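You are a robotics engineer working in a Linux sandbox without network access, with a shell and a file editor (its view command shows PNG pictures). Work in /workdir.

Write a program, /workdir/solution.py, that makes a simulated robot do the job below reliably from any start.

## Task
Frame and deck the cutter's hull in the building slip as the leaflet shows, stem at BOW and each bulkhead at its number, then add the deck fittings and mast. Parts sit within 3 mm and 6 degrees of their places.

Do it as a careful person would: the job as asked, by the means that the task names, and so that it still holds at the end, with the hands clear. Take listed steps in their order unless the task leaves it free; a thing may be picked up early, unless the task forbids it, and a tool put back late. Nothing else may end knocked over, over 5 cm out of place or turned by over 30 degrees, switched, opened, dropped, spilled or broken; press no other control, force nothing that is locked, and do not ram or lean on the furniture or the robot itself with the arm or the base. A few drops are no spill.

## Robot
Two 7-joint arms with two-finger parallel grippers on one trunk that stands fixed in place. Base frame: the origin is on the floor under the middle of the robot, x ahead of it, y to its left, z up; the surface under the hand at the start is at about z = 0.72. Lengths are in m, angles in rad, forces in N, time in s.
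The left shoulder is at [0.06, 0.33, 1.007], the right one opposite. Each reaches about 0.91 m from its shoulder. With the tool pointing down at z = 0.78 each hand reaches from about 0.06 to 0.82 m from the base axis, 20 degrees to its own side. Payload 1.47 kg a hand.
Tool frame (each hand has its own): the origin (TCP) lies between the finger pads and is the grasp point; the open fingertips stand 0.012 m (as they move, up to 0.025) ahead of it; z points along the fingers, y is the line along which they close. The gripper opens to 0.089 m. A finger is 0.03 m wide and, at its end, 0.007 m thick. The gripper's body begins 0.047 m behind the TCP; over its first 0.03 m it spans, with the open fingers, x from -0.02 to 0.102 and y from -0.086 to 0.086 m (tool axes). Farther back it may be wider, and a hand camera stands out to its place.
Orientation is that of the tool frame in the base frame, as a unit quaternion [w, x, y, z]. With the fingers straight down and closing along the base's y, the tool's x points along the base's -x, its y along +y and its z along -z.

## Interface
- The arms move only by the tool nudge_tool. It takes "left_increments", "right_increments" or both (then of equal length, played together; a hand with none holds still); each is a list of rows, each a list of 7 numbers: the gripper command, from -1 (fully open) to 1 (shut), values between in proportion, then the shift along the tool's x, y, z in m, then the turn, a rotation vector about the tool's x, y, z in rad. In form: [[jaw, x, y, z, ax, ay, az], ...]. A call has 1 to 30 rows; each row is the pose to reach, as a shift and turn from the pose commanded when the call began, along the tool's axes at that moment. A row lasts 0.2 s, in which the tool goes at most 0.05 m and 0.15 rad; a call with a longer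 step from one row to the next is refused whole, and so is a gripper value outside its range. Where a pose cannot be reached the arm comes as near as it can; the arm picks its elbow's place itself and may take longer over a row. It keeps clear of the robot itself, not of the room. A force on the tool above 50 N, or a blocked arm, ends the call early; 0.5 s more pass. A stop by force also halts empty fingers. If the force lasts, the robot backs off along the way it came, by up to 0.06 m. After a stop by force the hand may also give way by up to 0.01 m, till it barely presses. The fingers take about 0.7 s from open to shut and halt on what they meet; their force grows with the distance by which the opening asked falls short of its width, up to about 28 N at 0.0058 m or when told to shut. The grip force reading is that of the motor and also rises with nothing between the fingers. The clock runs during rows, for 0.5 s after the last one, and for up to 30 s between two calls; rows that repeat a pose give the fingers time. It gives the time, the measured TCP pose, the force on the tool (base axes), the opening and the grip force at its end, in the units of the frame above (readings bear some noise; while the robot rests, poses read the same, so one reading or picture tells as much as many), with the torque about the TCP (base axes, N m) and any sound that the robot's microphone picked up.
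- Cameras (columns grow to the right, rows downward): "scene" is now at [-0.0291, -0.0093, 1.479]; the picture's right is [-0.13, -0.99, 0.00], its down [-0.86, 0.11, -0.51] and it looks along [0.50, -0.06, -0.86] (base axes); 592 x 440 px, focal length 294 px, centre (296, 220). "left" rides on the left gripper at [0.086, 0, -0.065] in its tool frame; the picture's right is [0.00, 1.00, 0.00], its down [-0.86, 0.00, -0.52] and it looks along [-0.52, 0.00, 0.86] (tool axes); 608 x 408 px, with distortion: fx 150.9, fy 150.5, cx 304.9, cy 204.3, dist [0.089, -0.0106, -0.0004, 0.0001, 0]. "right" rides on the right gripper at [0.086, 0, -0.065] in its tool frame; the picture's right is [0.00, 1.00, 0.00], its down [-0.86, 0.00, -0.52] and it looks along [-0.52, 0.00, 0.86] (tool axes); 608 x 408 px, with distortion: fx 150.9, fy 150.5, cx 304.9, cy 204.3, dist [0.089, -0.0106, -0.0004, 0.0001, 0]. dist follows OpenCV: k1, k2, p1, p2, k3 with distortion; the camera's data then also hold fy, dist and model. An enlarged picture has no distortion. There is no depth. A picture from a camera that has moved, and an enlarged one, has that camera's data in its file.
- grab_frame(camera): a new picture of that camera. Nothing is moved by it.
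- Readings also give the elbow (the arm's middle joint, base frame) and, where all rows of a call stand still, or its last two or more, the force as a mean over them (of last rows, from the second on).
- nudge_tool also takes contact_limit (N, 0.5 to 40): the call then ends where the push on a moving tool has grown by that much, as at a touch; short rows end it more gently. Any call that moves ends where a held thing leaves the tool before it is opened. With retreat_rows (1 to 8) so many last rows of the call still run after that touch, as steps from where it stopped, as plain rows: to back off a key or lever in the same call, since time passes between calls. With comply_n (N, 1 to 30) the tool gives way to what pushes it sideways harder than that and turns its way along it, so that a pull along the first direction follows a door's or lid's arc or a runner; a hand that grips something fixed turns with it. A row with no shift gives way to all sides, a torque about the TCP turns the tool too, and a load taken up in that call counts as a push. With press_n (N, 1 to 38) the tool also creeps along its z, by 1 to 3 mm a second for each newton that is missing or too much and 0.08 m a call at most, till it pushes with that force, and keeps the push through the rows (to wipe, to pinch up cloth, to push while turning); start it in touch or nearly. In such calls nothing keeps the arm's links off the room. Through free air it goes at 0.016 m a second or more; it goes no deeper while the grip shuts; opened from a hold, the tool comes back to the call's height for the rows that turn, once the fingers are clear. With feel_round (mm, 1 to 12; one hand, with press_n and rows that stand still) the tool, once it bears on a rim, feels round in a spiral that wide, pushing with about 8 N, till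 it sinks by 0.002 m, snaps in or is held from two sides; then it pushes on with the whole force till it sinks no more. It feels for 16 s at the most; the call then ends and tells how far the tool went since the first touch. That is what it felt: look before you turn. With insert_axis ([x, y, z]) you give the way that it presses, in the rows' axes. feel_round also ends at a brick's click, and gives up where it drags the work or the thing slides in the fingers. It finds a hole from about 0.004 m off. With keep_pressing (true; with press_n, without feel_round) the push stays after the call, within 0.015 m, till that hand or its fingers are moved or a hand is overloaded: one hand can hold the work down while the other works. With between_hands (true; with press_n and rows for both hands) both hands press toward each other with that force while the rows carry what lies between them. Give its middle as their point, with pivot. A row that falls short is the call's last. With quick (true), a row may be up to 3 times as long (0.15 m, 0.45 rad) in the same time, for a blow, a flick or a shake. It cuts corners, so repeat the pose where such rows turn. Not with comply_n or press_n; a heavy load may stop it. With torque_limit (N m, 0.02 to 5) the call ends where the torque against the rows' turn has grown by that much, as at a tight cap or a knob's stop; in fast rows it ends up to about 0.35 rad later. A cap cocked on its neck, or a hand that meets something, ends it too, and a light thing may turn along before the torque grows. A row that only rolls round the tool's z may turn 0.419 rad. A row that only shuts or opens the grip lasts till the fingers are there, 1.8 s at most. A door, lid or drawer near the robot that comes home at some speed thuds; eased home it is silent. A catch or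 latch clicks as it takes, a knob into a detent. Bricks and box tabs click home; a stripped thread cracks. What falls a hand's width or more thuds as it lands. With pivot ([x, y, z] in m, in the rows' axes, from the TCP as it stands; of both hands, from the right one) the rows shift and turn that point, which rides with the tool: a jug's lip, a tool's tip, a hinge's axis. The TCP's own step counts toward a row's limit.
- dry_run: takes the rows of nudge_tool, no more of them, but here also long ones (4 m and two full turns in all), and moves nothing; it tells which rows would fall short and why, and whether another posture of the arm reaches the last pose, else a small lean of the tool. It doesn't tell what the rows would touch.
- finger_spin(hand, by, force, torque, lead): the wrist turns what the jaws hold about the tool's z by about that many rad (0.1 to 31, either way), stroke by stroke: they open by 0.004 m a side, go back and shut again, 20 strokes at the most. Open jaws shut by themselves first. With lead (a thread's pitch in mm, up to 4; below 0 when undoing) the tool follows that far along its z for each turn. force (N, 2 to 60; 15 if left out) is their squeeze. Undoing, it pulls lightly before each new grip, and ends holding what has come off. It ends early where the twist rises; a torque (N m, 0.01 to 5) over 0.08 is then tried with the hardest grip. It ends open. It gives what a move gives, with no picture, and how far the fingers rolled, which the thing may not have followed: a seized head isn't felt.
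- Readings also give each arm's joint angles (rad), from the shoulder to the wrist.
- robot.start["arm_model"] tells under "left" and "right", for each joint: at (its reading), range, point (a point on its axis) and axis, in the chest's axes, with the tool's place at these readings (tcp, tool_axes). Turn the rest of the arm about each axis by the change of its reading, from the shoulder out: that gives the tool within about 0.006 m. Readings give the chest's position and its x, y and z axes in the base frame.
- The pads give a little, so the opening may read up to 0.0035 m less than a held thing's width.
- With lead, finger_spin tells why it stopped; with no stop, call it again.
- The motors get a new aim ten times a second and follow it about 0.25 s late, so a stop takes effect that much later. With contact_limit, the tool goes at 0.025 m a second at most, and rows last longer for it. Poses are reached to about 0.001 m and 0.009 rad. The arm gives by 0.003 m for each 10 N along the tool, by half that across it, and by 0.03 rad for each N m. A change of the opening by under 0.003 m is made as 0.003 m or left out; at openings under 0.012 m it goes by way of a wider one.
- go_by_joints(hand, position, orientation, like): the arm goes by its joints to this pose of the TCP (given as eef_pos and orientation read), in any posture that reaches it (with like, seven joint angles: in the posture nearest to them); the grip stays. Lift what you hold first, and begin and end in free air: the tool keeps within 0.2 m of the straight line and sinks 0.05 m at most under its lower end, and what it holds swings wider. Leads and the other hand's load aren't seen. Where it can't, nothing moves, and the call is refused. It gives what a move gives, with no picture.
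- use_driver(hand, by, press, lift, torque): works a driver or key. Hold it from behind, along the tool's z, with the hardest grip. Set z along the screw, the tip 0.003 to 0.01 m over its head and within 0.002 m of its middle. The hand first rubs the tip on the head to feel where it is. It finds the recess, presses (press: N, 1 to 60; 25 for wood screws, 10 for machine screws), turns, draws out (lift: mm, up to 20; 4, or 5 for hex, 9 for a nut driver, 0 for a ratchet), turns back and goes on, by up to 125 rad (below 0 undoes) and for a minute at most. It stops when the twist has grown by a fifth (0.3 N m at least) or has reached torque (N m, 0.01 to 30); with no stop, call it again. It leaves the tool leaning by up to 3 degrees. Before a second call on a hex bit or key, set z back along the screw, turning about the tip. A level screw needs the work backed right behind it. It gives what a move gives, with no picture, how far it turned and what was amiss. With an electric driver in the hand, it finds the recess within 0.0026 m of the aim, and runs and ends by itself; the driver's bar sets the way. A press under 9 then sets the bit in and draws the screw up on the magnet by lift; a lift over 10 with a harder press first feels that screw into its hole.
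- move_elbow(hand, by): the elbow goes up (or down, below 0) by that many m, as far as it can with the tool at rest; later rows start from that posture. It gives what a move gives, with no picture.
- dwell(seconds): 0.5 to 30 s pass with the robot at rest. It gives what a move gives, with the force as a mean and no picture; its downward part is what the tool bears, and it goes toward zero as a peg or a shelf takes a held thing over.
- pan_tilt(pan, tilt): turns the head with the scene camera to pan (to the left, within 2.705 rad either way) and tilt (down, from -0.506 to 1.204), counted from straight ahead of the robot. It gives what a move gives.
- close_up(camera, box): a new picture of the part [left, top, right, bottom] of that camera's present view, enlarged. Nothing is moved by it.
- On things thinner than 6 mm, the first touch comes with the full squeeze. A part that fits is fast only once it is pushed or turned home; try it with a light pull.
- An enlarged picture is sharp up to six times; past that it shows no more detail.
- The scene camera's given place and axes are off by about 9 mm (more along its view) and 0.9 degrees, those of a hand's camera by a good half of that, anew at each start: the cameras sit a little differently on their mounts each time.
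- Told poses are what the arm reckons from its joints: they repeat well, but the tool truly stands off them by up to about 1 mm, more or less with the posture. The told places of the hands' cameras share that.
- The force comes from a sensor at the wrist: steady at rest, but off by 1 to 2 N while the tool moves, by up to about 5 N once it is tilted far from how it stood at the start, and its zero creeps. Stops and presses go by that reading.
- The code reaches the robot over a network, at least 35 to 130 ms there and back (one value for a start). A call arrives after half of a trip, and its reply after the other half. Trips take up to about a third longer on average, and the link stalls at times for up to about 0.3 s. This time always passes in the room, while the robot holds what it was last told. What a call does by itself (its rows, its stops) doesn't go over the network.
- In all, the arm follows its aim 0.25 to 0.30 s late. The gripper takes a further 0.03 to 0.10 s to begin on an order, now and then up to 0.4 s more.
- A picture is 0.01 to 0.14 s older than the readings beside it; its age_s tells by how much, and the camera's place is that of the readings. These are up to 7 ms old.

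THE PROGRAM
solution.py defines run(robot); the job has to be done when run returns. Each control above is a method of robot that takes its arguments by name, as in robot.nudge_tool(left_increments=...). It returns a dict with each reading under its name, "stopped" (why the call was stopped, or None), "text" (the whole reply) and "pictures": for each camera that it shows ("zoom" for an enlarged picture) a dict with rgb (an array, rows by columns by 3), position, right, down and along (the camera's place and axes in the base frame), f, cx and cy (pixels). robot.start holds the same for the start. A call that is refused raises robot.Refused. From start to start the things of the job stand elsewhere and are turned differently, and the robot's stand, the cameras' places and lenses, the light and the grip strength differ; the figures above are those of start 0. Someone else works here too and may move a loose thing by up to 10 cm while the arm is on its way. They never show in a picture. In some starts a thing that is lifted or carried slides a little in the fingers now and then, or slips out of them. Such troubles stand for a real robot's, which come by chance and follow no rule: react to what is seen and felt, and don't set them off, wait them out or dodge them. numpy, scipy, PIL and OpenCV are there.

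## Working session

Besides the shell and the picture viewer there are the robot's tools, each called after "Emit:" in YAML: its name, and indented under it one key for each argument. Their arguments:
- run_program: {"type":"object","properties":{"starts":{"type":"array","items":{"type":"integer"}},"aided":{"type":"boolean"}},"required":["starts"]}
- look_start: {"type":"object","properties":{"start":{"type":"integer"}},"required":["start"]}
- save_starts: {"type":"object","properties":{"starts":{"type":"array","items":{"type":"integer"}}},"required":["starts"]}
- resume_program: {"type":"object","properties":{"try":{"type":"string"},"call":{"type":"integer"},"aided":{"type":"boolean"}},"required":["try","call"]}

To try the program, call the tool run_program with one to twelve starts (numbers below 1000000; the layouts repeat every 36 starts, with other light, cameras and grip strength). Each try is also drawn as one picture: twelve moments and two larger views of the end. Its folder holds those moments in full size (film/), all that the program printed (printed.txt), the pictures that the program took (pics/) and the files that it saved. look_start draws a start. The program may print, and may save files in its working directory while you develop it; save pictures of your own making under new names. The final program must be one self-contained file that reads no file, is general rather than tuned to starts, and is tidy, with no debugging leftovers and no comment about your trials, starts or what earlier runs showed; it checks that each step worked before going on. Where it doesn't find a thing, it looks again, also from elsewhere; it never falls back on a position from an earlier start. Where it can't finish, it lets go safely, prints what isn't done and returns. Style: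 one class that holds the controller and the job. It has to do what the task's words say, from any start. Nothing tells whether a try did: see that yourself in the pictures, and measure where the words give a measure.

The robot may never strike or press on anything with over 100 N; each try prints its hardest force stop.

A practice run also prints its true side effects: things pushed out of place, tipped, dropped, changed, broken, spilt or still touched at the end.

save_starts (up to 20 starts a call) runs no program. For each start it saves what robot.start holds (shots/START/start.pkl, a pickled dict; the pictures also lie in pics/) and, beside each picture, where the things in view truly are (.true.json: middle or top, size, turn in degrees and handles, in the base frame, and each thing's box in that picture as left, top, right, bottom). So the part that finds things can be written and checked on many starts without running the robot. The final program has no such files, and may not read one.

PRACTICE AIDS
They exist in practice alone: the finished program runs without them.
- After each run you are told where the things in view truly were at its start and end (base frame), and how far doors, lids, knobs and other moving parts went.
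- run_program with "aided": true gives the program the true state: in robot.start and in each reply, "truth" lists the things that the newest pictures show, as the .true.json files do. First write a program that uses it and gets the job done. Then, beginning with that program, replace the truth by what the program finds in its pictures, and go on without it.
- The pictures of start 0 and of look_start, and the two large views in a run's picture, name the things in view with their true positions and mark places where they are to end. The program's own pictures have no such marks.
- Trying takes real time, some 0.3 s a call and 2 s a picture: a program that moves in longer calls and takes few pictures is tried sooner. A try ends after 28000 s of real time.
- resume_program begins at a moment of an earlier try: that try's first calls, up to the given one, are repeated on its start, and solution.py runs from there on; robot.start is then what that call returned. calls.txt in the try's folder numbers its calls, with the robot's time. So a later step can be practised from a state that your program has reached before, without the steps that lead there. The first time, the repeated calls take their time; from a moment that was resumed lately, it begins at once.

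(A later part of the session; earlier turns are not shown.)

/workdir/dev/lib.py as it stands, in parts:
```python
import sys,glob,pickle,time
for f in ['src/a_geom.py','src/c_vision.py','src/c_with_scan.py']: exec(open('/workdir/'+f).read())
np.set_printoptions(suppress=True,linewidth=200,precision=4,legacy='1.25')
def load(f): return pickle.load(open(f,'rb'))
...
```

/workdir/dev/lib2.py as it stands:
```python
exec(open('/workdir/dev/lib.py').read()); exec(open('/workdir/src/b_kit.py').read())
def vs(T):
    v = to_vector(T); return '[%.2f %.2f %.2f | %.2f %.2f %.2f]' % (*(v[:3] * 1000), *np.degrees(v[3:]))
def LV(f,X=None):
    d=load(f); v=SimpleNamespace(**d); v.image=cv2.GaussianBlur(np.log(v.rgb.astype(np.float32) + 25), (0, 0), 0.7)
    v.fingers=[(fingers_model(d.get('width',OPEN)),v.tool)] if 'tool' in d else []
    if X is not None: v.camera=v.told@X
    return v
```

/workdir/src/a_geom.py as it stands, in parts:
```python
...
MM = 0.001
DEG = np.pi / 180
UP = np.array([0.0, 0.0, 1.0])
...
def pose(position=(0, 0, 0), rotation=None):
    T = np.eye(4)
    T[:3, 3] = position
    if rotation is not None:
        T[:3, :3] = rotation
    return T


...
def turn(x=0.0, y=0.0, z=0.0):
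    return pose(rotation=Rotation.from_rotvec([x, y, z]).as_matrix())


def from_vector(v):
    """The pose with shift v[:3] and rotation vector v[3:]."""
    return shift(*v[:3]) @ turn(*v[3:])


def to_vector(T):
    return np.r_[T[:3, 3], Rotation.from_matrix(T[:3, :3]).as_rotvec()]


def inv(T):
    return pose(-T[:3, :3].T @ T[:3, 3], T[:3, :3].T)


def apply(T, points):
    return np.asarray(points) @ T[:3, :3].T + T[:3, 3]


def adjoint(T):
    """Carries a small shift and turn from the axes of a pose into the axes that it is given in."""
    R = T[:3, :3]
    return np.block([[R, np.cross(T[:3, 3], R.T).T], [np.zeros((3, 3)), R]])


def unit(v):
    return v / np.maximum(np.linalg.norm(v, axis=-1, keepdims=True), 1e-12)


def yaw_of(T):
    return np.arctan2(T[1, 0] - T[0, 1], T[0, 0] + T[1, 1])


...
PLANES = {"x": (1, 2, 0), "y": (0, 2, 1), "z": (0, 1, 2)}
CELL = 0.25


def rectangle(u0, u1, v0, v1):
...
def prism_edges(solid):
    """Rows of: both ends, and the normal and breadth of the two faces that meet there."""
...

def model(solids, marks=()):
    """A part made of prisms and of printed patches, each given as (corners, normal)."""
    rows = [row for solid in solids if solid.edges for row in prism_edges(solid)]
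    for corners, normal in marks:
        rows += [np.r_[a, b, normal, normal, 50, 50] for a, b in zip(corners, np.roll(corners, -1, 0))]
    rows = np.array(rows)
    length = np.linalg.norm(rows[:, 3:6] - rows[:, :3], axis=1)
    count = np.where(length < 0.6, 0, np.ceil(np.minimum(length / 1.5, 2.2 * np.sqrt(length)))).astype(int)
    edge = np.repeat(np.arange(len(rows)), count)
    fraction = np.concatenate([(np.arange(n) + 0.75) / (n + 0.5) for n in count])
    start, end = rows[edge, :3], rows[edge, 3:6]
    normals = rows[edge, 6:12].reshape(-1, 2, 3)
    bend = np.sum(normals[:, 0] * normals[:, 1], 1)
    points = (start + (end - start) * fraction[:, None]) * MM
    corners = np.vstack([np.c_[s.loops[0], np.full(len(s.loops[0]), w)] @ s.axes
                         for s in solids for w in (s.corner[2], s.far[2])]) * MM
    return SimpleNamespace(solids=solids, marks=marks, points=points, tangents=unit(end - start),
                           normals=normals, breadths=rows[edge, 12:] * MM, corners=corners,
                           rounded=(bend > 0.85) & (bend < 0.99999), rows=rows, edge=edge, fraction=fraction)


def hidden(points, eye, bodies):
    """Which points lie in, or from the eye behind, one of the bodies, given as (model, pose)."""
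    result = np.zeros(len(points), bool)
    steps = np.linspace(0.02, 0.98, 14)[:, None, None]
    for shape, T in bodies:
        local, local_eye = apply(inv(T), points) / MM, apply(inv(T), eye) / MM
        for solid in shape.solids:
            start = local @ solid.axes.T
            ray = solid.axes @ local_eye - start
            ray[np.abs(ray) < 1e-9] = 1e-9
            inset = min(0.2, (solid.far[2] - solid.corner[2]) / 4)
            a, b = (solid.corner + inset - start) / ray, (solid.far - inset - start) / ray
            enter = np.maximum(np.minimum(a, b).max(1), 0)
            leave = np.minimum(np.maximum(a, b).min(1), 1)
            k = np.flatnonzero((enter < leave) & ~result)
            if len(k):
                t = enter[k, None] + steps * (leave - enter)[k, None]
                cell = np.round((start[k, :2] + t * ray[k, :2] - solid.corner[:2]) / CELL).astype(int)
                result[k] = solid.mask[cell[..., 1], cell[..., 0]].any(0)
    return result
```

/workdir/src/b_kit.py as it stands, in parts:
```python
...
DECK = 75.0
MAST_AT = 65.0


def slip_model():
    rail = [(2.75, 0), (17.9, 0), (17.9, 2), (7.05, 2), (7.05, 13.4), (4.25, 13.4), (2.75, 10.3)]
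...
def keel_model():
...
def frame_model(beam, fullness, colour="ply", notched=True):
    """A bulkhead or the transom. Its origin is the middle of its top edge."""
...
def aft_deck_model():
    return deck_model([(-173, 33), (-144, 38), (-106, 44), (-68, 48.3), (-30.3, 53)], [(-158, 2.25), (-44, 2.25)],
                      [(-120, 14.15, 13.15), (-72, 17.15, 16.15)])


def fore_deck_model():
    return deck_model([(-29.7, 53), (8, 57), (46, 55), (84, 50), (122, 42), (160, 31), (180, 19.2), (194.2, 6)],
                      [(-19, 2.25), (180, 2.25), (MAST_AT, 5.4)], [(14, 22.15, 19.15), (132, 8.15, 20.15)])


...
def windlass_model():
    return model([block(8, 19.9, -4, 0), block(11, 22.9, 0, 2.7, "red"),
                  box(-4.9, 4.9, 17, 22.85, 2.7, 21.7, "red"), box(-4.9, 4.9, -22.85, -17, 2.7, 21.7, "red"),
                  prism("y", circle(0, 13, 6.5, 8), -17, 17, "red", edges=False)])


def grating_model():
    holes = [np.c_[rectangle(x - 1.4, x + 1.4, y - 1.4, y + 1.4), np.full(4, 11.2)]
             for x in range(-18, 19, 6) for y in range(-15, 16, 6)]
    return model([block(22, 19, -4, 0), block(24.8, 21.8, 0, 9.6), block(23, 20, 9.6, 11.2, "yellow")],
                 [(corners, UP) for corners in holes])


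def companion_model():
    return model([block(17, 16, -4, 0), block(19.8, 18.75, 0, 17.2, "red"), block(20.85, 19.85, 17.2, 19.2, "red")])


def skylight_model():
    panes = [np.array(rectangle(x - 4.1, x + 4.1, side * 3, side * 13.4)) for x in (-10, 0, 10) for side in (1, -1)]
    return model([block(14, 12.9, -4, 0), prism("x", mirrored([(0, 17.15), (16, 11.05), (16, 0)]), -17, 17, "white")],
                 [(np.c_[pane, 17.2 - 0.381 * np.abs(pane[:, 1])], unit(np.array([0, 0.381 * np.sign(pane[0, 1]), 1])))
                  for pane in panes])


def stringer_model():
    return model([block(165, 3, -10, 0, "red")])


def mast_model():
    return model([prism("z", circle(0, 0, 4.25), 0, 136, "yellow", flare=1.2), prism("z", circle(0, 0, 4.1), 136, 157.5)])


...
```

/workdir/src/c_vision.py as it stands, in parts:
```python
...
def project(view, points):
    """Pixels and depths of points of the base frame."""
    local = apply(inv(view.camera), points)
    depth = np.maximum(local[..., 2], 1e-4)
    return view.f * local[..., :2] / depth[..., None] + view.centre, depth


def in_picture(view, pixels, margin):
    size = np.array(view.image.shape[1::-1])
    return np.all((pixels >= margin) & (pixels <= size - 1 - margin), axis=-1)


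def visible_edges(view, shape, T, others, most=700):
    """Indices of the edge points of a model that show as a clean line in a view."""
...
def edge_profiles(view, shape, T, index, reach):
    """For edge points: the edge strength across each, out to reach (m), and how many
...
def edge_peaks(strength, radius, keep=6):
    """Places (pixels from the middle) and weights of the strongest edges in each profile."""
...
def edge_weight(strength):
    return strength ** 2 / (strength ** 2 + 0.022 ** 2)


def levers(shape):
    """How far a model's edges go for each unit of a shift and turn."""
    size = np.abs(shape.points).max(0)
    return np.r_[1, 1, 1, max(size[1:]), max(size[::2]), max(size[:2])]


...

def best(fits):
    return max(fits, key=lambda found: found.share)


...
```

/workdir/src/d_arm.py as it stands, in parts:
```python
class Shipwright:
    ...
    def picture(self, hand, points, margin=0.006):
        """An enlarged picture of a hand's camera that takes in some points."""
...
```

View /workdir/pics/m.png

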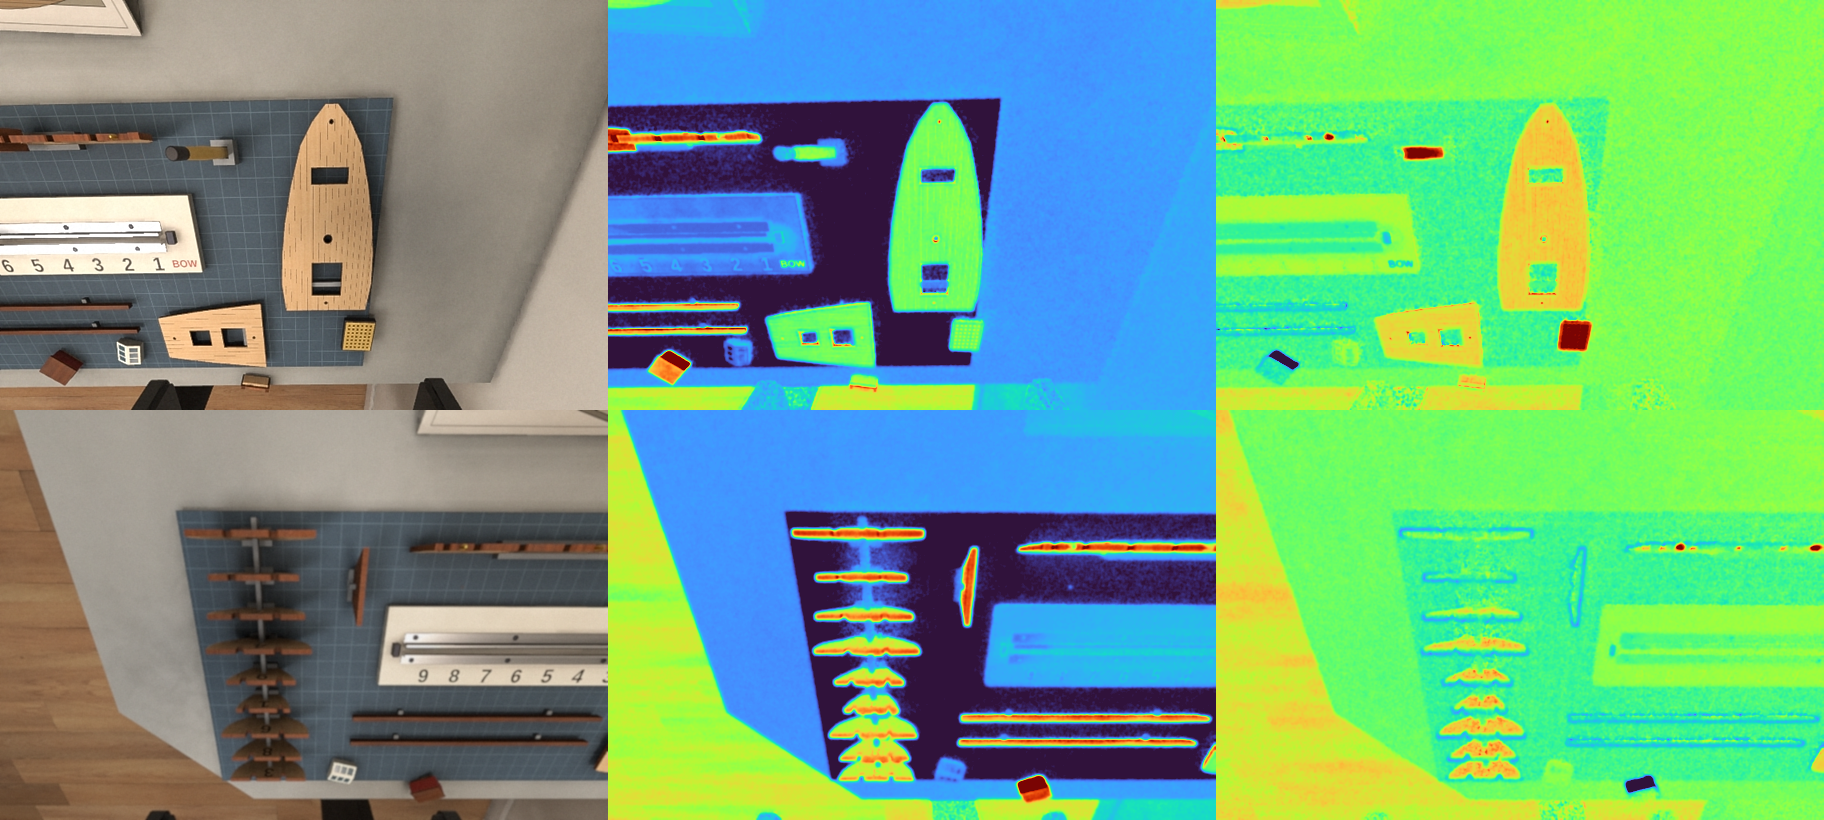

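```bash
cd /workdir; cat > src/c_with_scan.py <<'E'


# ---------------------------------------------------------------- finding things by colour

# The ranges of redness, yellowness and brightness, counted from the mat's, and how soft their limits are.
HUES = {"white": ((0.10, 0.22), (-0.05, 0.12), (0.7, 9)), "pane": ((-0.3, 0.2), (-0.2, 0.1), (-9, 0.35)),
        "ply": ((0.31, 0.43), (0.10, 0.22), (-9, 9)), "red": ((0.52, 9), (-9, 0.15), (-9, 9)),
        "yellow": ((0.27, 0.5), (0.33, 9), (-9, 9))}
SOFTNESS = (0.05, 0.06, 0.15)


def tints(rgb):
    """Redness, yellowness and brightness of each pixel, on a logarithmic scale."""
    red, green, blue = np.log(cv2.GaussianBlur(rgb.astype(np.float32), (0, 0), 0.8) + 4).transpose(2, 0, 1)
    return np.dstack([red - green, red - blue - 1.7 * (red - green), (red + green + blue) / 3])


def mat_tint(rgb):
    """The tint of the mat, which is the least red thing in a wide picture."""
    tint = tints(rgb).reshape(-1, 3)
    tint = tint[tint[:, 2] > 3.5]
    return np.median(tint[tint[:, 0] < np.percentile(tint[:, 0], 20)], axis=0)


def colour_maps(view, mat):
    """How well each pixel agrees with each of the kit's colours, from 0 to 1."""
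    tint = tints(view.rgb) - mat
    misses = [(tint - np.clip(tint, *np.array(ranges).T)) / SOFTNESS for ranges in HUES.values()]
    return np.exp(-0.5 * np.sum(np.square(misses), -1)).astype(np.float32)


def signature(shape, attitude):
    """For a part that rests in an attitude: points that show it from above and points beside
    it, each with the index of the colour that the former should have and the latter not."""
    random = np.random.default_rng(0)
    points = apply(attitude, shape.skin)
    cells = np.round(points[:, :2] / 0.002).astype(int)
    cells -= cells.min(0) - 6
    tops = np.full(cells.max(0) + 7, -1.0)
    np.maximum.at(tops, tuple(cells.T), points[:, 2])
    shown = (points[:, 2] > tops[tuple(cells.T)] - 0.0005) & (shape.hues >= 0)
    inside = random.permutation(np.flatnonzero(shown))
    away = cv2.distanceTransform((tops == -1).astype(np.uint8), cv2.DIST_L2, 3)
    ring = random.permutation(np.argwhere((away > 1.5) & (away < 4.5)))[:120] - cells[0]
    ring = ring * 0.002 + points[0, :2]
    nearest = inside[np.argmin(np.linalg.norm(points[inside[:1500], :2] - ring[:, None], axis=2), axis=1)]
    return (points[inside[:120]], shape.hues[inside[:120]]), (np.c_[ring, points[nearest, 2]], shape.hues[nearest])


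def likeness(view, marks, places, count):
    """How much a view looks like a signature at places (rows of x, y, z and yaw)."""
    cos, sin = np.cos(places[:, 3:]), np.sin(places[:, 3:])
    means = []
    for points, colours in marks:
        x, y, z = points[:count].T
        world = np.dstack([cos * x - sin * y, sin * x + cos * y, 0 * cos + z]) + places[:, None, :3]
        pixels = project(view, world)[0]
        seen = in_picture(view, pixels, 0)
        column, row = np.round(pixels * seen[..., None]).astype(int).transpose(2, 0, 1)
        means.append(np.where(seen, view.maps[colours[:count], row, column], 0.25).mean(1))
    return means[0] - means[1]


def scan(view, shape, attitude, height, draws=40000, keep=6):
    """The poses, with their likeness, at which a view best shows a part that rests in an
    attitude with its origin at a height."""
    random = np.random.default_rng(0)
    marks = signature(shape, attitude)
    points, colours = marks[0]
    colour = min(set(colours), key=lambda k: view.maps[k].sum() / np.sum(colours == k) ** 2)
    odds = view.maps[colour].ravel().astype(float) ** 2 + 1e-9
    row, column = np.divmod(random.choice(len(odds), draws, p=odds / odds.sum()), view.maps.shape[2])
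    rays = np.c_[(np.c_[column, row] - view.centre) / view.f, np.ones(draws)] @ view.camera[:3, :3].T
    anchor, yaw = random.choice(points[colours == colour], draws), random.uniform(0, 2 * np.pi, draws)
    eye = view.camera[:3, 3]
    hits = eye + rays * ((height + anchor[:, 2] - eye[2]) / np.minimum(rays[:, 2], -0.1))[:, None]
    places = np.c_[hits - Rotation.from_rotvec(np.outer(yaw, UP)).apply(anchor), yaw]
    places = places[np.argsort(-likeness(view, marks, places, 16))[:draws // 15]]
    radius = np.linalg.norm(points[:, :2], axis=1).max() + 0.005
    for step in (0.006, 0.003, 0.0015, 0.001):
        score = likeness(view, marks, places, 120)
        order, leaders = np.argsort(-score), []
        while len(order) and len(leaders) < 2 * keep:
            leaders.append(order[0])
            order = order[np.linalg.norm(places[order, :2] - places[order[0], :2], axis=1) > 0.02]
        found = [(score[k], pose(places[k, :3]) @ turn(z=places[k, 3]) @ attitude) for k in leaders[:keep]]
        jitter = random.normal(size=(120 * len(leaders), 4)) * (step, step, 0, step / radius)
        places = np.r_[places[leaders], np.repeat(places[leaders], 120, 0) + jitter * random.random((len(jitter), 1))]
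    return found
E
python3 - <<'E'
s=open('/workdir/src/a_geom.py').read()
old=s[s.index('def model('):s.index('def hidden(')]
new='''def prism_skin(solid):
    """Points about a millimetre apart all over a prism, and the index of the colour of each."""
    low, high = solid.corner[2], solid.far[2]
    face = np.argwhere(solid.mask[2::4, 2::4])[:, ::-1] + 0.5 + solid.corner[:2]
    rim = np.vstack([np.linspace(a, b, int(np.linalg.norm(b - a)) + 2)
                     for loop in solid.loops for a, b in zip(loop, np.roll(loop, -1, 0))])
    layers = [(face, low, solid.colour), (face, high, solid.colour)]
    layers += [(rim, level, solid.rim) for level in np.linspace(low + 0.6, high - 0.6, int(high - low) + 1)]
    return np.vstack([np.c_[np.c_[flat, np.full(len(flat), level)] @ solid.axes * MM,
                            np.full(len(flat), COLOURS.index(colour) - 1)] for flat, level, colour in layers])


def model(solids, marks=()):
    """A part made of prisms and of printed patches, each given as (corners, normal, colour)."""
    rows = [row for solid in solids if solid.edges for row in prism_edges(solid)]
    skin = np.vstack([prism_skin(solid) for solid in solids])
    for corners, normal, colour in marks:
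        rows += [np.r_[a, b, normal, normal, 50, 50] for a, b in zip(corners, np.roll(corners, -1, 0))]
        within = np.abs(skin[:, :3] / MM - corners.mean(0)) < np.ptp(corners, axis=0) / 2 + (0, 0, 1)
        skin[within.all(1), 3] = COLOURS.index(colour) - 1
    rows = np.array(rows)
    length = np.linalg.norm(rows[:, 3:6] - rows[:, :3], axis=1)
    count = np.where(length < 0.6, 0, np.ceil(np.minimum(length / 1.5, 2.2 * np.sqrt(length)))).astype(int)
    edge = np.repeat(np.arange(len(rows)), count)
    fraction = np.concatenate([(np.arange(n) + 0.75) / (n + 0.5) for n in count])
    start, end = rows[edge, :3], rows[edge, 3:6]
    normals = rows[edge, 6:12].reshape(-1, 2, 3)
    bend = np.sum(normals[:, 0] * normals[:, 1], 1)
    points = (start + (end - start) * fraction[:, None]) * MM
    corners = np.vstack([np.c_[s.loops[0], np.full(len(s.loops[0]), w)] @ s.axes
                         for s in solids for w in (s.corner[2], s.far[2])]) * MM
    return SimpleNamespace(solids=solids, marks=marks, points=points, tangents=unit(end - start),
                           normals=normals, breadths=rows[edge, 12:] * MM, corners=corners,
                           rounded=(bend > 0.85) & (bend < 0.99999), rows=rows, edge=edge, fraction=fraction,
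                           skin=skin[:, :3], hues=skin[:, 3].astype(int))


'''
s=s.replace(old,new).replace('CELL = 0.25\n','CELL = 0.25\nCOLOURS = [None, "white", "pane", "ply", "red", "yellow"]\n')
open('/workdir/src/a_geom.py','w').write(s)
s=open('/workdir/src/b_kit.py').read()
s=s.replace('[(corners, UP) for corners in holes]','[(corners, UP, "yellow") for corners in holes]')
s=s.replace('''[(np.c_[pane, 17.2 - 0.381 * np.abs(pane[:, 1])], unit(np.array([0, 0.381 * np.sign(pane[0, 1]), 1])))
                  for pane in panes])''','''[(np.c_[pane, 17.2 - 0.381 * np.abs(pane[:, 1])],
                   unit(np.array([0, 0.381 * np.sign(pane[0, 1]), 1])), "pane") for pane in panes])''')
open('/workdir/src/b_kit.py','w').write(s)
E
cat > dev/t11.py <<'E'
exec(open('/workdir/dev/lib2.py').read())
cal=load('dev/cal.pkl'); I=np.eye(4); t=time.time()
P={'slip':(slip_model(),16,1),'keel':(keel_model(),0,1),'b':(frame_model(88,1.63),54,12),'transom':(frame_model(66,1.15,'red',False),54,2),'str':(stringer_model(),18,3),'aft':(aft_deck_model(),17,2),'fore':(fore_deck_model(),17,2),
'wind':(windlass_model(),4.8,3),'grat':(grating_model(),4.8,2),'comp':(companion_model(),4.8,3),'sky':(skylight_model(),4.8,3),'mast':(mast_model(),1.5,2)}
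print(time.time()-t,{k:len(v[0].skin) for k,v in P.items()})
for s in map(int,sys.argv[1:]):
    d=f'runs/012_start{s}/'; V=[LV(d+f'over_{h}{i}.pkl',cal[s,h]) for h,i in(('left',1),('left',0),('right',0),('right',1))]
    for v in V: v.maps=colour_maps(v,mat_tint(v.rgb))
    S=cal[s,'right','S']; o=S[:3,3]-[.45,-.0915,0]; print('start',s)
    for n,(sh,z,k) in P.items():
        t=time.time(); C=sorted([(a,i,T) for i,v in enumerate(V) for a,T in scan(v,sh,I,.729+z*MM,keep=max(k,4))],key=lambda x:-x[0]); R=[]
        for a,i,T in C:
            if all(np.linalg.norm(T[:3,3]-r[2][:3,3])>.02 for r in R): R.append((a,i,T))
        print('  ',n,round(time.time()-t,1),' '.join('%.2f v%d(%.0f,%.0f,%.0f)'%(a,i,*((T[:3,3]-o)[:2]*1000),np.degrees(yaw_of(T))) for a,i,T in R[:k+1]))
E
python3 dev/t11.py 0 15 3
```

```text
0.11294198036193848 {'slip': 137825, 'keel': 64844, 'b': 8422, 'transom': 6180, 'str': 11440, 'aft': 26044, 'fore': 41068, 'wind': 7890, 'grat': 14378, 'comp': 12506, 'sky': 6344, 'mast': 9740}
start 0
   slip 1.6 0.94 v2(451,-91,-90) 0.87 v2(450,-111,90)
   keel 1.7 0.86 v1(547,-93,-90) 0.80 v1(547,-69,-90)
   b 2.3 0.96 v0(547,-15,180) 0.95 v1(548,22,-180) 0.94 v0(557,256,180) 0.93 v0(557,231,0) 0.92 v0(489,244,180) 0.92 v2(548,-231,180) 0.91 v1(547,48,-180) 0.91 v2(549,-262,-180) 0.89 v0(523,242,179) 0.89 v2(549,-86,180) 0.87 v1(547,-57,-0) 0.84 v1(456,243,0) 0.84 v0(376,-20,0)
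   transom 1.5 0.99 v0(556,227,-179) 0.98 v0(547,5,-1) 0.98 v1(344,-140,177)
   str 1.5 0.94 v0(358,-24,90) 0.91 v1(322,-39,-90) 0.88 v2(322,-8,90) 0.84 v1(359,-51,90)
   aft 1.5 0.96 v2(309,-303,-89) 0.69 v3(420,-456,-173) 0.62 v3(490,-465,178)
   fore 1.2 0.99 v3(463,-463,-0) 0.63 v3(432,-453,175) 0.62 v2(310,-329,90)
   wind 1.1 0.81 v3(314,-473,54) 0.78 v1(502,154,-86) 0.77 v1(523,154,-86) 0.69 v2(550,-146,-158)
   grat 1.3 0.99 v1(242,-417,-101) 0.52 v1(252,-399,149) 0.48 v1(262,-420,81)
   comp 1.4 0.96 v1(256,108,-144) 0.81 v2(320,-459,147) 0.56 v1(515,152,-138) 0.54 v1(549,-173,-128)
   sky 1.3 0.53 v1(231,38,-160) 0.51 v2(395,-294,-5) 0.49 v3(513,-355,-7) 0.46 v2(527,-106,-88)Traceback (most recent call last):
  File "/workdir/dev/t11.py", line 11, in <module>
    t=time.time(); C=sorted([(a,i,T) for i,v in enumerate(V) for a,T in scan(v,sh,I,.729+z*MM,keep=max(k,4))],key=lambda x:-x[0]); R=[]
                                                                        ~~~~^^^^^^^^^^^^^^^^^^^^^^^^^^^^^^^^
  File "<string>", line 68, in scan
  File "<string>", line 46, in signature
    return _wrapfunc(a, 'argmin', axis=axis, out=out, **kwds)
    return bound(*args, **kwds)
ValueError: attempt to get argmin of an empty sequence
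```

```bash
cd /workdir; python3 - <<'E'
s=open('src/c_vision.py').read()
i,j=s.index('def levers('),s.index('def best(')
s=s[:i]+'''def sway(shape, spread):
    """How far a model's corners go at most with each column of a spread."""
    moves = spread[:3].T[:, None] + np.cross(spread[3:].T[:, None], shape.corners)
    return np.linalg.norm(moves, axis=2).max(1)


def search(views, shape, T, spread, others):
    """The pose near T, within about 2.5 times the spread, whose edges lie best on the pictures'."""
    reach = 2.5 * np.linalg.norm(sway(shape, spread))
    tables = []
    for view in views:
        index = visible_edges(view, shape, T, others, 350)
        if len(index) > 5:
            strength, slope, radius = edge_profiles(view, shape, T, index, reach)
            weight = edge_weight(strength).astype(np.float32)
            tables.append((weight - cv2.blur(weight, (21, 1)), slope @ spread, radius))
    count = sum(len(table[0]) for table in tables)
    random = np.random.default_rng(0)
    trials = np.r_[np.zeros((1, 6)), random.uniform(-2.5, 2.5, (3000, 6))]
    for blur in (2.5, 1.8, 1.2, 0.8):
        score = -0.002 * np.sum(trials ** 2, 1)
        for weight, slope, radius in tables:
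            soft = cv2.GaussianBlur(weight, (0, 0), blur, sigmaY=0.01) * np.sqrt(blur)
            column = np.clip(np.round(trials @ slope.T + radius), 0, 2 * radius).astype(int)
            score = score + soft[np.arange(len(soft)), column].sum(1) / count
        leaders = trials[np.argsort(-score)[:30]]
        trials = np.r_[leaders, np.repeat(leaders, 40, 0) + random.normal(size=(1200, 6)) * blur / 7]
    return T @ from_vector(spread @ leaders[0])


def refine(views, shape, T, guess, spread, others):
    """Draw a model's edges onto the nearest edges of the pictures. Gives the pose, its
    covariance, and the share of the model's edge points that lie on an edge."""
    prior = np.linalg.inv(spread @ spread.T)
    for widths in ((5, 3.5, 2.5), (2.5, 1.8, 1.2), (1.2, 0.9, 0.7, 0.7)):
        places, weights, slopes = [], [], []
        for view in views:
            index = visible_edges(view, shape, T, others)
            if len(index) > 5:
                strength, slope, radius = edge_profiles(view, shape, T, index, 0)
                place, weight = edge_peaks(strength, radius)
                places.append(place), weights.append(weight), slopes.append(slope)
        if not places:
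            return SimpleNamespace(pose=guess, covariance=spread @ spread.T, share=0.0, count=0)
        place, weight, slope = map(np.concatenate, (places, weights, slopes))
        step, strayed = np.zeros(6), to_vector(inv(guess) @ T)
        for width in widths:
            miss = place - (slope @ step)[:, None]
            claim = weight * np.exp(-0.5 * (miss / width) ** 2)
            claim /= claim.sum(1, keepdims=True) + 0.25
            trust = min(1.0, 60 / len(slope)) / (0.6 * width) ** 2
            information = trust * (slope.T * claim.sum(1)) @ slope + prior
            pull = trust * slope.T @ np.sum(claim * miss, 1) - prior @ (strayed + step)
            step = step + np.linalg.solve(information, pull)
        T = T @ from_vector(step)
    miss = place - (slope @ step)[:, None]
    share = np.mean(np.max(weight * (np.abs(miss) < 1.0), 1))
    return SimpleNamespace(pose=T, covariance=np.linalg.inv(information), share=share, count=len(slope))


def shrunk(view, factor):
    image = cv2.resize(view.image, None, fx=1 / factor, fy=1 / factor, interpolation=cv2.INTER_AREA)
    return SimpleNamespace(**{**vars(view), "image": cv2.GaussianBlur(image, (0, 0), 0.5), "f": view.f / factor,
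                              "centre": (view.centre + 0.5) / factor - 0.5})


def fit(views, shape, guess, doubt, others=(), pivot=np.eye(4)):
    """Fit a model's edges to pictures, in smaller copies first if the guess is loose. The doubt
    tells how far off it may be, as shifts (mm) and turns (degrees) of a pivot on the model."""
    spread = adjoint(pivot) * np.multiply(doubt, [MM] * 3 + [DEG] * 3)
    scale = max(view.f / np.linalg.norm(view.camera[:3, 3] - guess[:3, 3]) for view in views)
    factor = min(4, int(scale * sway(shape, spread).max() / 3))
    T, left = guess, spread
    if factor > 1:
        small = [shrunk(view, factor) for view in views]
        rough = refine(small, shape, search(small, shape, T, spread, others), guess, spread, others)
        wider = np.linalg.inv(4 * rough.covariance) + np.linalg.inv(spread @ spread.T)
        T, left = rough.pose, np.linalg.cholesky(np.linalg.inv(wider))
    return refine(views, shape, search(views, shape, T, left, others), guess, spread, others)


'''+s[j:]
open('src/c_vision.py','w').write(s)
s=open('src/c_with_scan.py').read()
i=s.index('def signature(')
s=s[:i]+'''def blank(view, shape, T):
    """Take the pixels of a part that has been found out of a view's colour maps."""
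    pixels = project(view, apply(T, shape.skin[::2]))[0]
    column, row = np.round(pixels[in_picture(view, pixels, 0)]).astype(int).T
    mask = np.zeros(view.maps.shape[1:], np.uint8)
    mask[row, column] = 1
    view.maps = view.maps * (1 - cv2.dilate(mask, np.ones((5, 5))))


def signature(shape, attitude):
    """For a part that rests in an attitude: points that show it from above and points beside
    it, each with the index of the colour that the former should have and the latter not."""
    random = np.random.default_rng(0)
    points = apply(attitude, shape.skin)
    cells = np.round(points[:, :2] / 0.002).astype(int)
    cells -= cells.min(0) - 6
    tops = np.full(cells.max(0) + 7, -1.0)
    np.maximum.at(tops, tuple(cells.T), points[:, 2])
    free = (tops == -1).astype(np.uint8)
    away = cv2.distanceTransform(free, cv2.DIST_L2, 3) - cv2.distanceTransform(1 - free, cv2.DIST_L2, 3)
    shown = (points[:, 2] > tops[tuple(cells.T)] - 0.0005) & (shape.hues >= 0)
    shown = random.permutation(np.flatnonzero(shown if shown.any() else shape.hues >= 0))[:4000]
    ring = np.argwhere((away > 1.5) & (away < 3.5))
    side = np.round(np.arctan2(*np.gradient(away))[tuple(ring.T)] * 2 / np.pi).astype(int) % 4
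    odds = 1 / np.bincount(side)[side]
    ring = (random.choice(ring, 100, p=odds / odds.sum()) - cells[0]) * 0.002 + points[0, :2]
    apart = np.linalg.norm(points[shown, :2] - ring[:, None], axis=2)
    nearest = shown[np.argmin(apart + random.uniform(0, 0.02, apart.shape), axis=1)]
    inside = np.c_[shown[:50], nearest[:50]].ravel()
    return (points[inside], shape.hues[inside]), (np.c_[ring, points[nearest, 2]], shape.hues[nearest])


def likeness(views, marks, places, count=100):
    """How much the views look like a signature at places (rows of x, y, z and yaw)."""
    cos, sin = np.cos(places[:, 3:]), np.sin(places[:, 3:])
    means = []
    for points, colours in marks:
        x, y, z = points[:count].T
        world = np.dstack([cos * x - sin * y, sin * x + cos * y, 0 * cos + z]) + places[:, None, :3]
        total, weight = 0.003, 0.01
        for view in views:
            pixels = project(view, world)[0]
            seen = in_picture(view, pixels, 0)
            column, row = np.round(pixels * seen[..., None]).astype(int).transpose(2, 0, 1)
            steep = seen * unit(view.camera[:3, 3] - places[:, :3])[:, 2:] ** 6
            total, weight = total + steep * view.maps[colours[:count], row, column], weight + steep
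        means.append(np.mean(total / weight, 1))
    return means[0] - means[1]


def scan(views, shape, attitude, height, draws=20000, keep=4):
    """The poses, with their likeness, at which the views best show a part that rests in an
    attitude with its origin at a height."""
    random = np.random.default_rng(0)
    marks = signature(shape, attitude)
    points, colours = marks[0]
    colour = min(set(colours), key=lambda k: sum(view.maps[k].sum() for view in views) / np.sum(colours == k) ** 2)
    places = []
    for view in views:
        odds = view.maps[colour].ravel().astype(float) ** 2 + 1e-9
        row, column = np.divmod(random.choice(len(odds), draws, p=odds / odds.sum()), view.maps.shape[2])
        rays = np.c_[(np.c_[column, row] - view.centre) / view.f, np.ones(draws)] @ view.camera[:3, :3].T
        anchor, yaw = random.choice(points[colours == colour], draws), random.uniform(0, 2 * np.pi, draws)
        eye = view.camera[:3, 3]
        hits = eye + rays * ((height + anchor[:, 2] - eye[2]) / np.minimum(rays[:, 2], -0.1))[:, None]
        drawn = np.c_[hits - Rotation.from_rotvec(np.outer(yaw, UP)).apply(anchor), yaw]
        places.append(drawn[np.argsort(-likeness([view], marks, drawn, 16))[:300]])
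    places = np.vstack(places)
    radius = np.linalg.norm(points[:, :2], axis=1).max() + 0.005
    for step in (0.012, 0.008, 0.004, 0.002, 0.001):
        score = likeness(views, marks, places)
        order, leaders = np.argsort(-score), []
        while len(order) and len(leaders) < 2 * keep:
            leaders.append(order[0])
            order = order[np.linalg.norm(places[order, :2] - places[order[0], :2], axis=1) > 0.02]
        found = [(score[k], pose(places[k, :3]) @ turn(z=places[k, 3]) @ attitude) for k in leaders[:keep]]
        jitter = random.normal(size=(100 * len(leaders), 4)) * (step, step, 0, step / radius)
        places = np.r_[places[leaders], np.repeat(places[leaders], 100, 0) + jitter * random.random(jitter.shape) ** 2]
    return found
'''
open('src/c_with_scan.py','w').write(s)
E
cat > dev/t11.py <<'E'
exec(open('/workdir/dev/lib2.py').read())
cal=load('dev/cal.pkl'); I=np.eye(4); t=time.time()
P={'slip':(slip_model(),16,1),'keel':(keel_model(),0,1),'fore':(fore_deck_model(),17,1),'aft':(aft_deck_model(),17,1),'str':(stringer_model(),18,2),'b':(frame_model(88,1.63),54,12),'transom':(frame_model(66,1.15,'red',False),54,2),
'wind':(windlass_model(),4.8,3),'grat':(grating_model(),4.8,2),'comp':(companion_model(),4.8,3),'sky':(skylight_model(),4.8,3),'mast':(mast_model(),1.5,2)}
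for s in map(int,sys.argv[1:]):
    d=f'runs/012_start{s}/'; V=[LV(d+f'over_{h}{i}.pkl',cal[s,h]) for h,i in(('left',1),('left',0),('right',0),('right',1))]
    for v in V: v.maps=colour_maps(v,mat_tint(v.rgb))
    S=cal[s,'right','S']; o=S[:3,3]-[.45,-.0915,0]; print('start',s)
    for n,(sh,z,k) in P.items():
        t=time.time(); R=scan(V,sh,I,.729+z*MM,keep=max(k,4))
        print('  ',n,round(time.time()-t,1),' '.join('%.2f(%.0f,%.0f,%.0f)'%(a,*((T[:3,3]-o)[:2]*1000),np.degrees(yaw_of(T))) for a,T in R[:k+1]))
        if n in('slip','keel','fore','aft','str'):
            for a,T in R[:k]:
                f=fit(V,sh,T,[4,3,2,1,1,1]); print('      ',vs(pose(-o)@f.pose),round(f.share,2))
                for v in V: blank(v,sh,f.pose)
E
python3 dev/t11.py 0 15 3
```

```text
start 0
   slip 0.9 0.88(449,-107,90) 0.65(449,-87,-90)
       [449.26 -107.34 -0.13 | 0.50 0.52 90.16] 0.61
   keel 0.8 0.79(548,-93,-90) 0.72(547,-119,90)
       [547.30 -91.50 -14.36 | -0.05 0.24 -89.82] 0.75
   fore 0.8 0.90(463,-462,-1) 0.39(316,-263,87)
       [462.56 -461.88 0.61 | 0.53 0.19 0.05] 0.97
   aft 0.7 0.80(309,-304,-89) 0.37(301,-361,75)
       [306.25 -303.08 1.22 | 0.39 -0.05 -89.81] 0.93
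   str 0.8 0.79(359,-27,90) 0.78(322,-38,-90) 0.67(359,-49,-90)
       [356.56 -31.46 0.91 | -0.11 -0.01 90.11] 0.94
       [318.32 -31.68 0.61 | -0.70 0.71 -89.91] 0.92
   b 1.4 0.87(489,244,-0) 0.79(556,255,179) 0.76(557,235,0) 0.75(523,240,179) 0.70(455,238,179) 0.60(287,244,-1) 0.59(557,214,-0) 0.58(321,241,-180) 0.58(500,143,-90) 0.58(354,239,-1) 0.55(422,253,179) 0.55(529,143,90)
   transom 0.7 0.89(557,266,180) 0.88(523,238,0) 0.86(557,224,180)
   wind 0.7 0.60(313,-472,-132) 0.56(252,117,41) 0.51(373,242,-177) 0.44(335,241,179)
   grat 0.7 0.80(244,-416,-100) 0.28(246,-396,-93) 0.21(264,-420,-96)
   comp 0.7 0.70(254,111,-48) 0.47(319,-470,104) 0.35(283,254,-5) 0.33(270,98,146)
   sky 0.8 0.39(230,38,28) 0.34(235,-266,90) 0.32(235,-294,90) 0.32(235,-235,-90)
   mast 0.8 0.64(535,-348,-35) 0.32(535,-328,144) 0.31(536,-368,143)
start 15
   slip 0.9 0.90(450,-107,90) 0.68(448,-87,-90)
       [449.78 -107.11 -0.95 | 1.16 0.96 90.03] 0.64
   keel 0.9 0.84(548,-92,-90) 0.71(548,-121,90)
       [548.02 -91.42 -15.87 | 0.26 -0.03 -89.88] 0.86
   fore 0.8 0.90(463,-462,0) 0.38(433,-466,-164)
       [462.48 -462.21 1.37 | 0.28 0.10 0.04] 0.98
   aft 0.7 0.76(309,-304,-91) 0.37(333,-332,172)
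       [306.35 -303.17 0.49 | 0.27 0.28 -90.05] 0.94
   str 0.7 0.75(322,-26,90) 0.73(360,-37,-90) 0.61(322,-55,90)
       [319.01 -31.59 0.46 | 0.59 0.65 90.06] 0.89
       [356.97 -31.52 0.24 | -0.02 -0.02 -89.94] 0.93
   b 1.5 0.88(489,246,180) 0.78(557,237,-180) 0.75(557,257,-0) 0.74(523,242,-180) 0.72(456,238,0) 0.64(287,243,-1) 0.60(321,242,-179) 0.60(353,249,179) 0.58(423,237,2) 0.57(557,216,-179) 0.54(456,216,-179) 0.54(528,143,-91)
   transom 0.7 0.90(557,267,-180) 0.88(523,238,0) 0.87(456,226,-1)
   wind 0.7 0.57(238,8,18) 0.42(373,242,-178) 0.39(510,147,92) 0.36(414,238,-174)
   grat 0.7 0.70(261,-542,-30) 0.30(262,-522,-86) 0.22(281,-543,-30)
   comp 0.7 0.69(240,8,-59) 0.34(246,-11,101) 0.32(252,25,-121) 0.26(510,151,-51)
   sky 1.0 0.47(279,139,177) 0.35(276,170,-114) 0.32(234,-40,-92) 0.32(288,328,40)
   mast 0.8 0.59(535,-350,-31) 0.29(535,-330,-144) 0.24(535,-371,-124)
start 3
   slip 0.8 0.87(450,-107,90) 0.70(450,-87,-90)
       [449.59 -107.20 -0.25 | 0.53 0.54 90.00] 0.63
   keel 0.7 0.79(548,-94,-90) 0.72(548,-118,-90)
       [542.20 -91.11 -14.58 | 0.82 -0.40 -90.03] 0.58
   fore 0.7 0.90(462,-461,-1) 0.47(306,-330,95)
       [462.09 -461.35 1.38 | 0.40 0.28 0.01] 0.98
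   aft 0.6 0.83(308,-303,-90) 0.43(291,-329,171)
       [306.33 -302.49 1.75 | 0.11 0.14 -90.01] 0.92
   str 0.6 0.81(322,-36,-90) 0.79(360,-36,-90) 0.64(322,-60,-90)
       [318.67 -31.27 1.08 | -0.80 0.54 -89.96] 0.96
       [357.03 -31.32 1.45 | -0.50 0.11 -89.93] 0.97
   b 1.3 0.90(490,245,-180) 0.78(558,253,-0) 0.75(548,22,0) 0.75(548,-226,-0) 0.75(524,238,0) 0.73(548,-3,-0) 0.69(549,46,-0) 0.68(457,237,0) 0.68(549,-88,180) 0.66(549,-30,0) 0.65(558,225,180) 0.65(320,242,179)
   transom 0.8 0.89(524,239,-0) 0.89(558,265,180) 0.87(557,223,179)
   wind 0.7 0.55(256,-53,46) 0.49(375,242,-179) 0.45(337,240,-178) 0.44(297,271,169)
   grat 0.7 0.84(307,-510,-5) 0.29(327,-511,-2) 0.22(310,-490,-9)
   comp 0.7 0.74(258,-60,-48) 0.39(541,236,179) 0.39(505,229,-2) 0.36(542,256,-179)
   sky 0.7 0.85(280,-171,-14) 0.37(234,-12,90) 0.36(234,223,-91) 0.36(234,199,-91)
   mast 0.7 0.57(535,-350,-42) 0.34(535,-329,134) 0.28(535,-370,142)
```

```bash
cd /workdir; python3 - <<'E'
s=open('src/c_vision.py').read()
i,j=s.index('def search('),s.index('def refine(')
s=s[:i]+'''def search(views, shape, T, spread, others):
    """A few different poses near T, within about 2.5 times the spread, whose edges lie well on the pictures'."""
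    reach = 2.5 * np.linalg.norm(sway(shape, spread))
    tables = []
    for view in views:
        index = visible_edges(view, shape, T, others, 500 // len(views) + 100)
        if len(index) > 5:
            strength, slope, radius = edge_profiles(view, shape, T, index, reach)
            weight = edge_weight(strength).astype(np.float32)
            tables.append((weight - cv2.blur(weight, (21, 1)), slope @ spread, radius))
    if not tables:
        return [T]
    slopes = np.vstack([table[1] for table in tables])
    metric = slopes.T @ slopes / len(slopes)
    random = np.random.default_rng(0)
    trials = np.r_[np.zeros((1, 6)), random.normal(size=(3000, 6)) * random.uniform(0.3, 1.6, (3000, 1))]
    for blur, keep in ((2.5, 30), (1.8, 20), (1.2, 10), (0.8, 3)):
        score = -0.002 * np.sum(trials ** 2, 1)
        for weight, slope, radius in tables:
            soft = cv2.GaussianBlur(weight, (0, 0), blur, sigmaY=0.01) * np.sqrt(blur)
            column = np.clip(np.round(trials @ slope.T + radius), 0, 2 * radius).astype(int)
            score = score + soft[np.arange(len(soft)), column].sum(1) / len(slopes)
        trials, leaders = trials[np.argsort(-score)], []
        while len(trials) and len(leaders) < keep:
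            leaders.append(trials[0])
            apart = trials - trials[0]
            trials = trials[np.sum(apart @ metric * apart, 1) > 2.0]
        jitter = random.normal(size=(1200, 6)) * blur / 7 * random.random((1200, 1))
        trials = np.r_[leaders, np.resize(leaders, (1200, 6)) + jitter]
    return [T @ from_vector(spread @ leader) for leader in leaders]


'''+s[j:]
s=s.replace('''def refine(views, shape, T, guess, spread, others):''','''def refine(views, shape, T, guess, spread, others):''')
s=s.replace('''    for widths in ((5, 3.5, 2.5), (2.5, 1.8, 1.2), (1.2, 0.9, 0.7, 0.7)):''','''    for widths in ((2.2, 1.8, 1.5), (1.8, 1.4, 1.1), (1.1, 0.9, 0.7, 0.7)):''')
i,j=s.index('def fit('),s.index('def best(')
s=s[:i]+'''def fit(views, shape, guess, doubt, others=(), pivot=np.eye(4)):
    """Fit a model's edges to pictures, in smaller copies first if the guess is loose. The doubt
    tells how far off it may be, as shifts (mm) and turns (degrees) of a pivot on the model."""
    spread = adjoint(pivot) * np.multiply(doubt, [MM] * 3 + [DEG] * 3)
    scale = max(view.f / np.linalg.norm(view.camera[:3, 3] - guess[:3, 3]) for view in views)
    factor = min(4, int(scale * sway(shape, spread).max() / 3))
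    if factor > 1:
        small, starts = [shrunk(view, factor) for view in views], []
        for T in search(small, shape, guess, spread, others):
            rough = refine(small, shape, T, guess, spread, others)
            wider = np.linalg.inv(4 * rough.covariance) + np.linalg.inv(spread @ spread.T)
            starts += search(views, shape, rough.pose, np.linalg.cholesky(np.linalg.inv(wider)), others)[:1]
    else:
        starts = search(views, shape, guess, spread, others)
    return best([refine(views, shape, T, guess, spread, others) for T in starts])


'''+s[j:]
open('src/c_vision.py','w').write(s)
s=open('src/c_with_scan.py').read()
i,j=s.index('# The ranges of'),s.index('def blank(')
s=s[:i]+'''# Ranges of redness, yellowness and brightness, counted from the mat's, and of darkness within
# a bright frame; then how soft their limits are.
ANY = (-9, 9)
HUES = {"white": ((0.08, 0.22), (-0.05, 0.12), (0.55, 9), ANY), "pane": ((-0.3, 0.2), (-0.2, 0.1), ANY, (0.5, 9)),
        "ply": ((0.31, 0.43), (0.10, 0.22), ANY, ANY), "red": ((0.52, 9), (-9, 0.15), ANY, ANY),
        "yellow": ((0.27, 0.5), (0.33, 9), ANY, ANY)}
SOFTNESS = (0.05, 0.06, 0.15, 0.15)


def tints(rgb):
    """Redness, yellowness and brightness of each pixel, on a logarithmic scale."""
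    red, green, blue = np.log(cv2.GaussianBlur(rgb.astype(np.float32), (0, 0), 0.8) + 4).transpose(2, 0, 1)
    return np.dstack([red - green, red - blue - 1.7 * (red - green), (red + green + blue) / 3])


def mat_tint(rgb):
    """The tint of the mat, which is the least red thing in a wide picture."""
    tint = tints(rgb).reshape(-1, 3)
    tint = tint[tint[:, 2] > 3.5]
    return np.median(tint[tint[:, 0] < np.percentile(tint[:, 0], 20)], axis=0)


def colour_maps(view, mat):
    """How well each pixel agrees with each of the kit's colours, from 0 to 1."""
    tint = tints(view.rgb) - mat
    size = 2 * int(0.006 * view.f / (view.camera[2, 3] - MAT)) + 3
    sunk = cv2.morphologyEx(tint[..., 2], cv2.MORPH_BLACKHAT, cv2.getStructuringElement(cv2.MORPH_ELLIPSE, (size, size)))
    tint = np.dstack([tint, sunk])
    misses = [(tint - np.clip(tint, *np.array(ranges).T)) / SOFTNESS for ranges in HUES.values()]
    return np.exp(-0.5 * np.sum(np.square(misses), -1)).astype(np.float32)


'''+s[j:]
open('src/c_with_scan.py','w').write(s)
s=open('src/b_kit.py').read()
s=s.replace('MAST_AT = 65.0\n','MAST_AT = 65.0\nTABLE = 0.72\nMAT = TABLE + 0.009\n')
open('src/b_kit.py','w').write(s)
E
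sed -i "s/t=time.time(); R=scan/t=time.time(); R=scan/; s/print('      ',vs(pose(-o)@f.pose),round(f.share,2))/print('      ',vs(pose(-o)@f.pose),round(f.share,2),round(time.time()-t,1))/" dev/t11.py
python3 dev/t11.py 0 15 3 | grep -v -e transom -e ' b '; python3 - <<'E'
exec(open('/workdir/dev/lib2.py').read())
cal=load('dev/cal.pkl')
for s,px in((3,(256,381)),(15,(310,381))):
    v=LV(f'runs/012_start{s}/over_right1.pkl',cal[s,'right']); r=v.camera[:3,:3]@np.r_[(np.array(px)-v.centre)/v.f,1]; e=v.camera[:3,3]; print(s,e+r*(.733-e[2])/r[2])
E
```

```text
start 0
   slip 1.1 0.93(449,-107,90) 0.61(449,-64,-90)
       [449.27 -107.35 -0.11 | 0.51 0.55 90.16] 0.61 1.5
   keel 1.1 0.79(548,-93,-90) 0.72(547,-119,90)
       [547.33 -91.52 -14.37 | -0.03 0.21 -89.82] 0.74 1.4
   fore 0.8 0.90(463,-462,-1) 0.39(316,-263,87)
       [462.56 -461.88 0.62 | 0.53 0.18 0.05] 0.97 0.8
   aft 0.6 0.80(309,-304,-89) 0.37(301,-361,75)
       [306.25 -303.08 1.21 | 0.38 -0.03 -89.82] 0.93 0.7
   str 0.6 0.79(359,-27,90) 0.78(322,-38,-90) 0.67(359,-49,-90)
       [356.57 -31.45 0.93 | -0.10 -0.02 90.11] 0.94 0.6
       [318.33 -31.65 0.62 | -0.71 0.71 -89.92] 0.94 0.7
   wind 0.6 0.60(313,-472,-132) 0.56(252,117,41) 0.51(373,242,-177) 0.44(335,241,179)
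   grat 0.6 0.80(244,-416,-100) 0.28(246,-396,-93) 0.21(264,-420,-96)
   comp 0.6 0.70(254,111,-48) 0.47(319,-470,104) 0.35(283,254,-5) 0.33(270,98,146)
   sky 0.6 0.33(231,39,-75) 0.31(235,-374,90) 0.29(237,-458,-93) 0.29(235,-4,85)
   mast 0.7 0.64(535,-348,-35) 0.32(535,-328,144) 0.31(536,-368,143)
start 15
   slip 0.6 0.96(450,-91,-90) 0.61(450,-55,-90)
       [449.78 -91.63 -0.68 | -0.75 1.03 -89.97] 0.84 0.8
   keel 0.6 0.84(548,-92,-90) 0.71(548,-121,90)
       [548.02 -91.42 -15.87 | 0.26 -0.03 -89.88] 0.86 0.7
   fore 0.6 0.90(463,-462,0) 0.38(433,-466,-164)
       [462.48 -462.21 1.37 | 0.29 0.10 0.04] 0.98 0.7
   aft 0.6 0.76(309,-304,-91) 0.37(333,-332,172)
       [306.33 -303.17 0.47 | 0.27 0.28 -90.05] 0.94 0.7
   str 0.6 0.75(322,-26,90) 0.73(360,-37,-90) 0.61(322,-55,90)
       [319.04 -31.59 0.38 | 0.55 0.66 90.09] 0.96 0.7
       [356.96 -31.51 0.22 | -0.04 -0.02 -89.93] 0.93 0.7
   wind 0.6 0.57(238,8,18) 0.42(373,242,-178) 0.39(510,147,92) 0.36(414,238,-174)
   grat 0.6 0.70(261,-542,-30) 0.30(262,-522,-86) 0.22(281,-543,-30)
   comp 0.6 0.69(240,8,-59) 0.34(246,-11,101) 0.32(252,25,-121) 0.26(510,151,-51)
   sky 0.6 0.59(266,142,-107) 0.34(232,264,-89) 0.30(236,-39,-180) 0.29(235,-486,-89)
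   mast 0.6 0.59(535,-350,-31) 0.29(535,-330,-144) 0.24(535,-371,-124)
start 3
   slip 0.8 0.93(449,-91,-90) 0.60(449,-55,-90)
       [449.62 -91.57 -0.07 | -0.55 0.47 -89.96] 0.86 1.0
   keel 0.9 0.79(548,-94,-90) 0.72(548,-118,-90)
       [547.39 -91.45 -14.92 | -0.11 0.25 -89.93] 0.88 1.1
   fore 0.9 0.90(462,-461,-0) 0.47(307,-330,96)
       [462.09 -461.35 1.40 | 0.40 0.28 0.01] 0.98 1.0
   aft 0.9 0.83(308,-303,-89) 0.43(291,-330,171)
       [306.37 -302.49 1.79 | 0.13 0.13 -90.00] 0.93 1.0
   str 0.9 0.81(360,-28,90) 0.81(322,-36,-90) 0.64(322,-58,-90)
       [357.02 -31.32 1.44 | 0.14 0.55 90.07] 0.97 1.0
       [318.79 -31.24 1.31 | -0.71 0.38 -89.93] 0.96 1.1
   wind 0.6 0.53(263,-60,-44) 0.49(376,242,-179) 0.43(414,234,179) 0.41(242,-65,-141)
   grat 0.6 0.84(307,-509,175) 0.38(308,-489,177) 0.29(328,-511,175)
   comp 0.6 0.73(259,-59,-45) 0.34(272,-74,134) 0.32(519,149,148) 0.31(317,238,179)
   sky 0.6 0.90(280,-171,-15) 0.40(300,-176,163) 0.35(234,-239,-89) 0.31(260,-166,-16)
   mast 0.6 0.57(535,-350,-35) 0.34(535,-329,132) 0.28(535,-370,153)
3 [ 0.312  -0.3033  0.733 ]
15 [ 0.4113 -0.4871  0.733 ]
```

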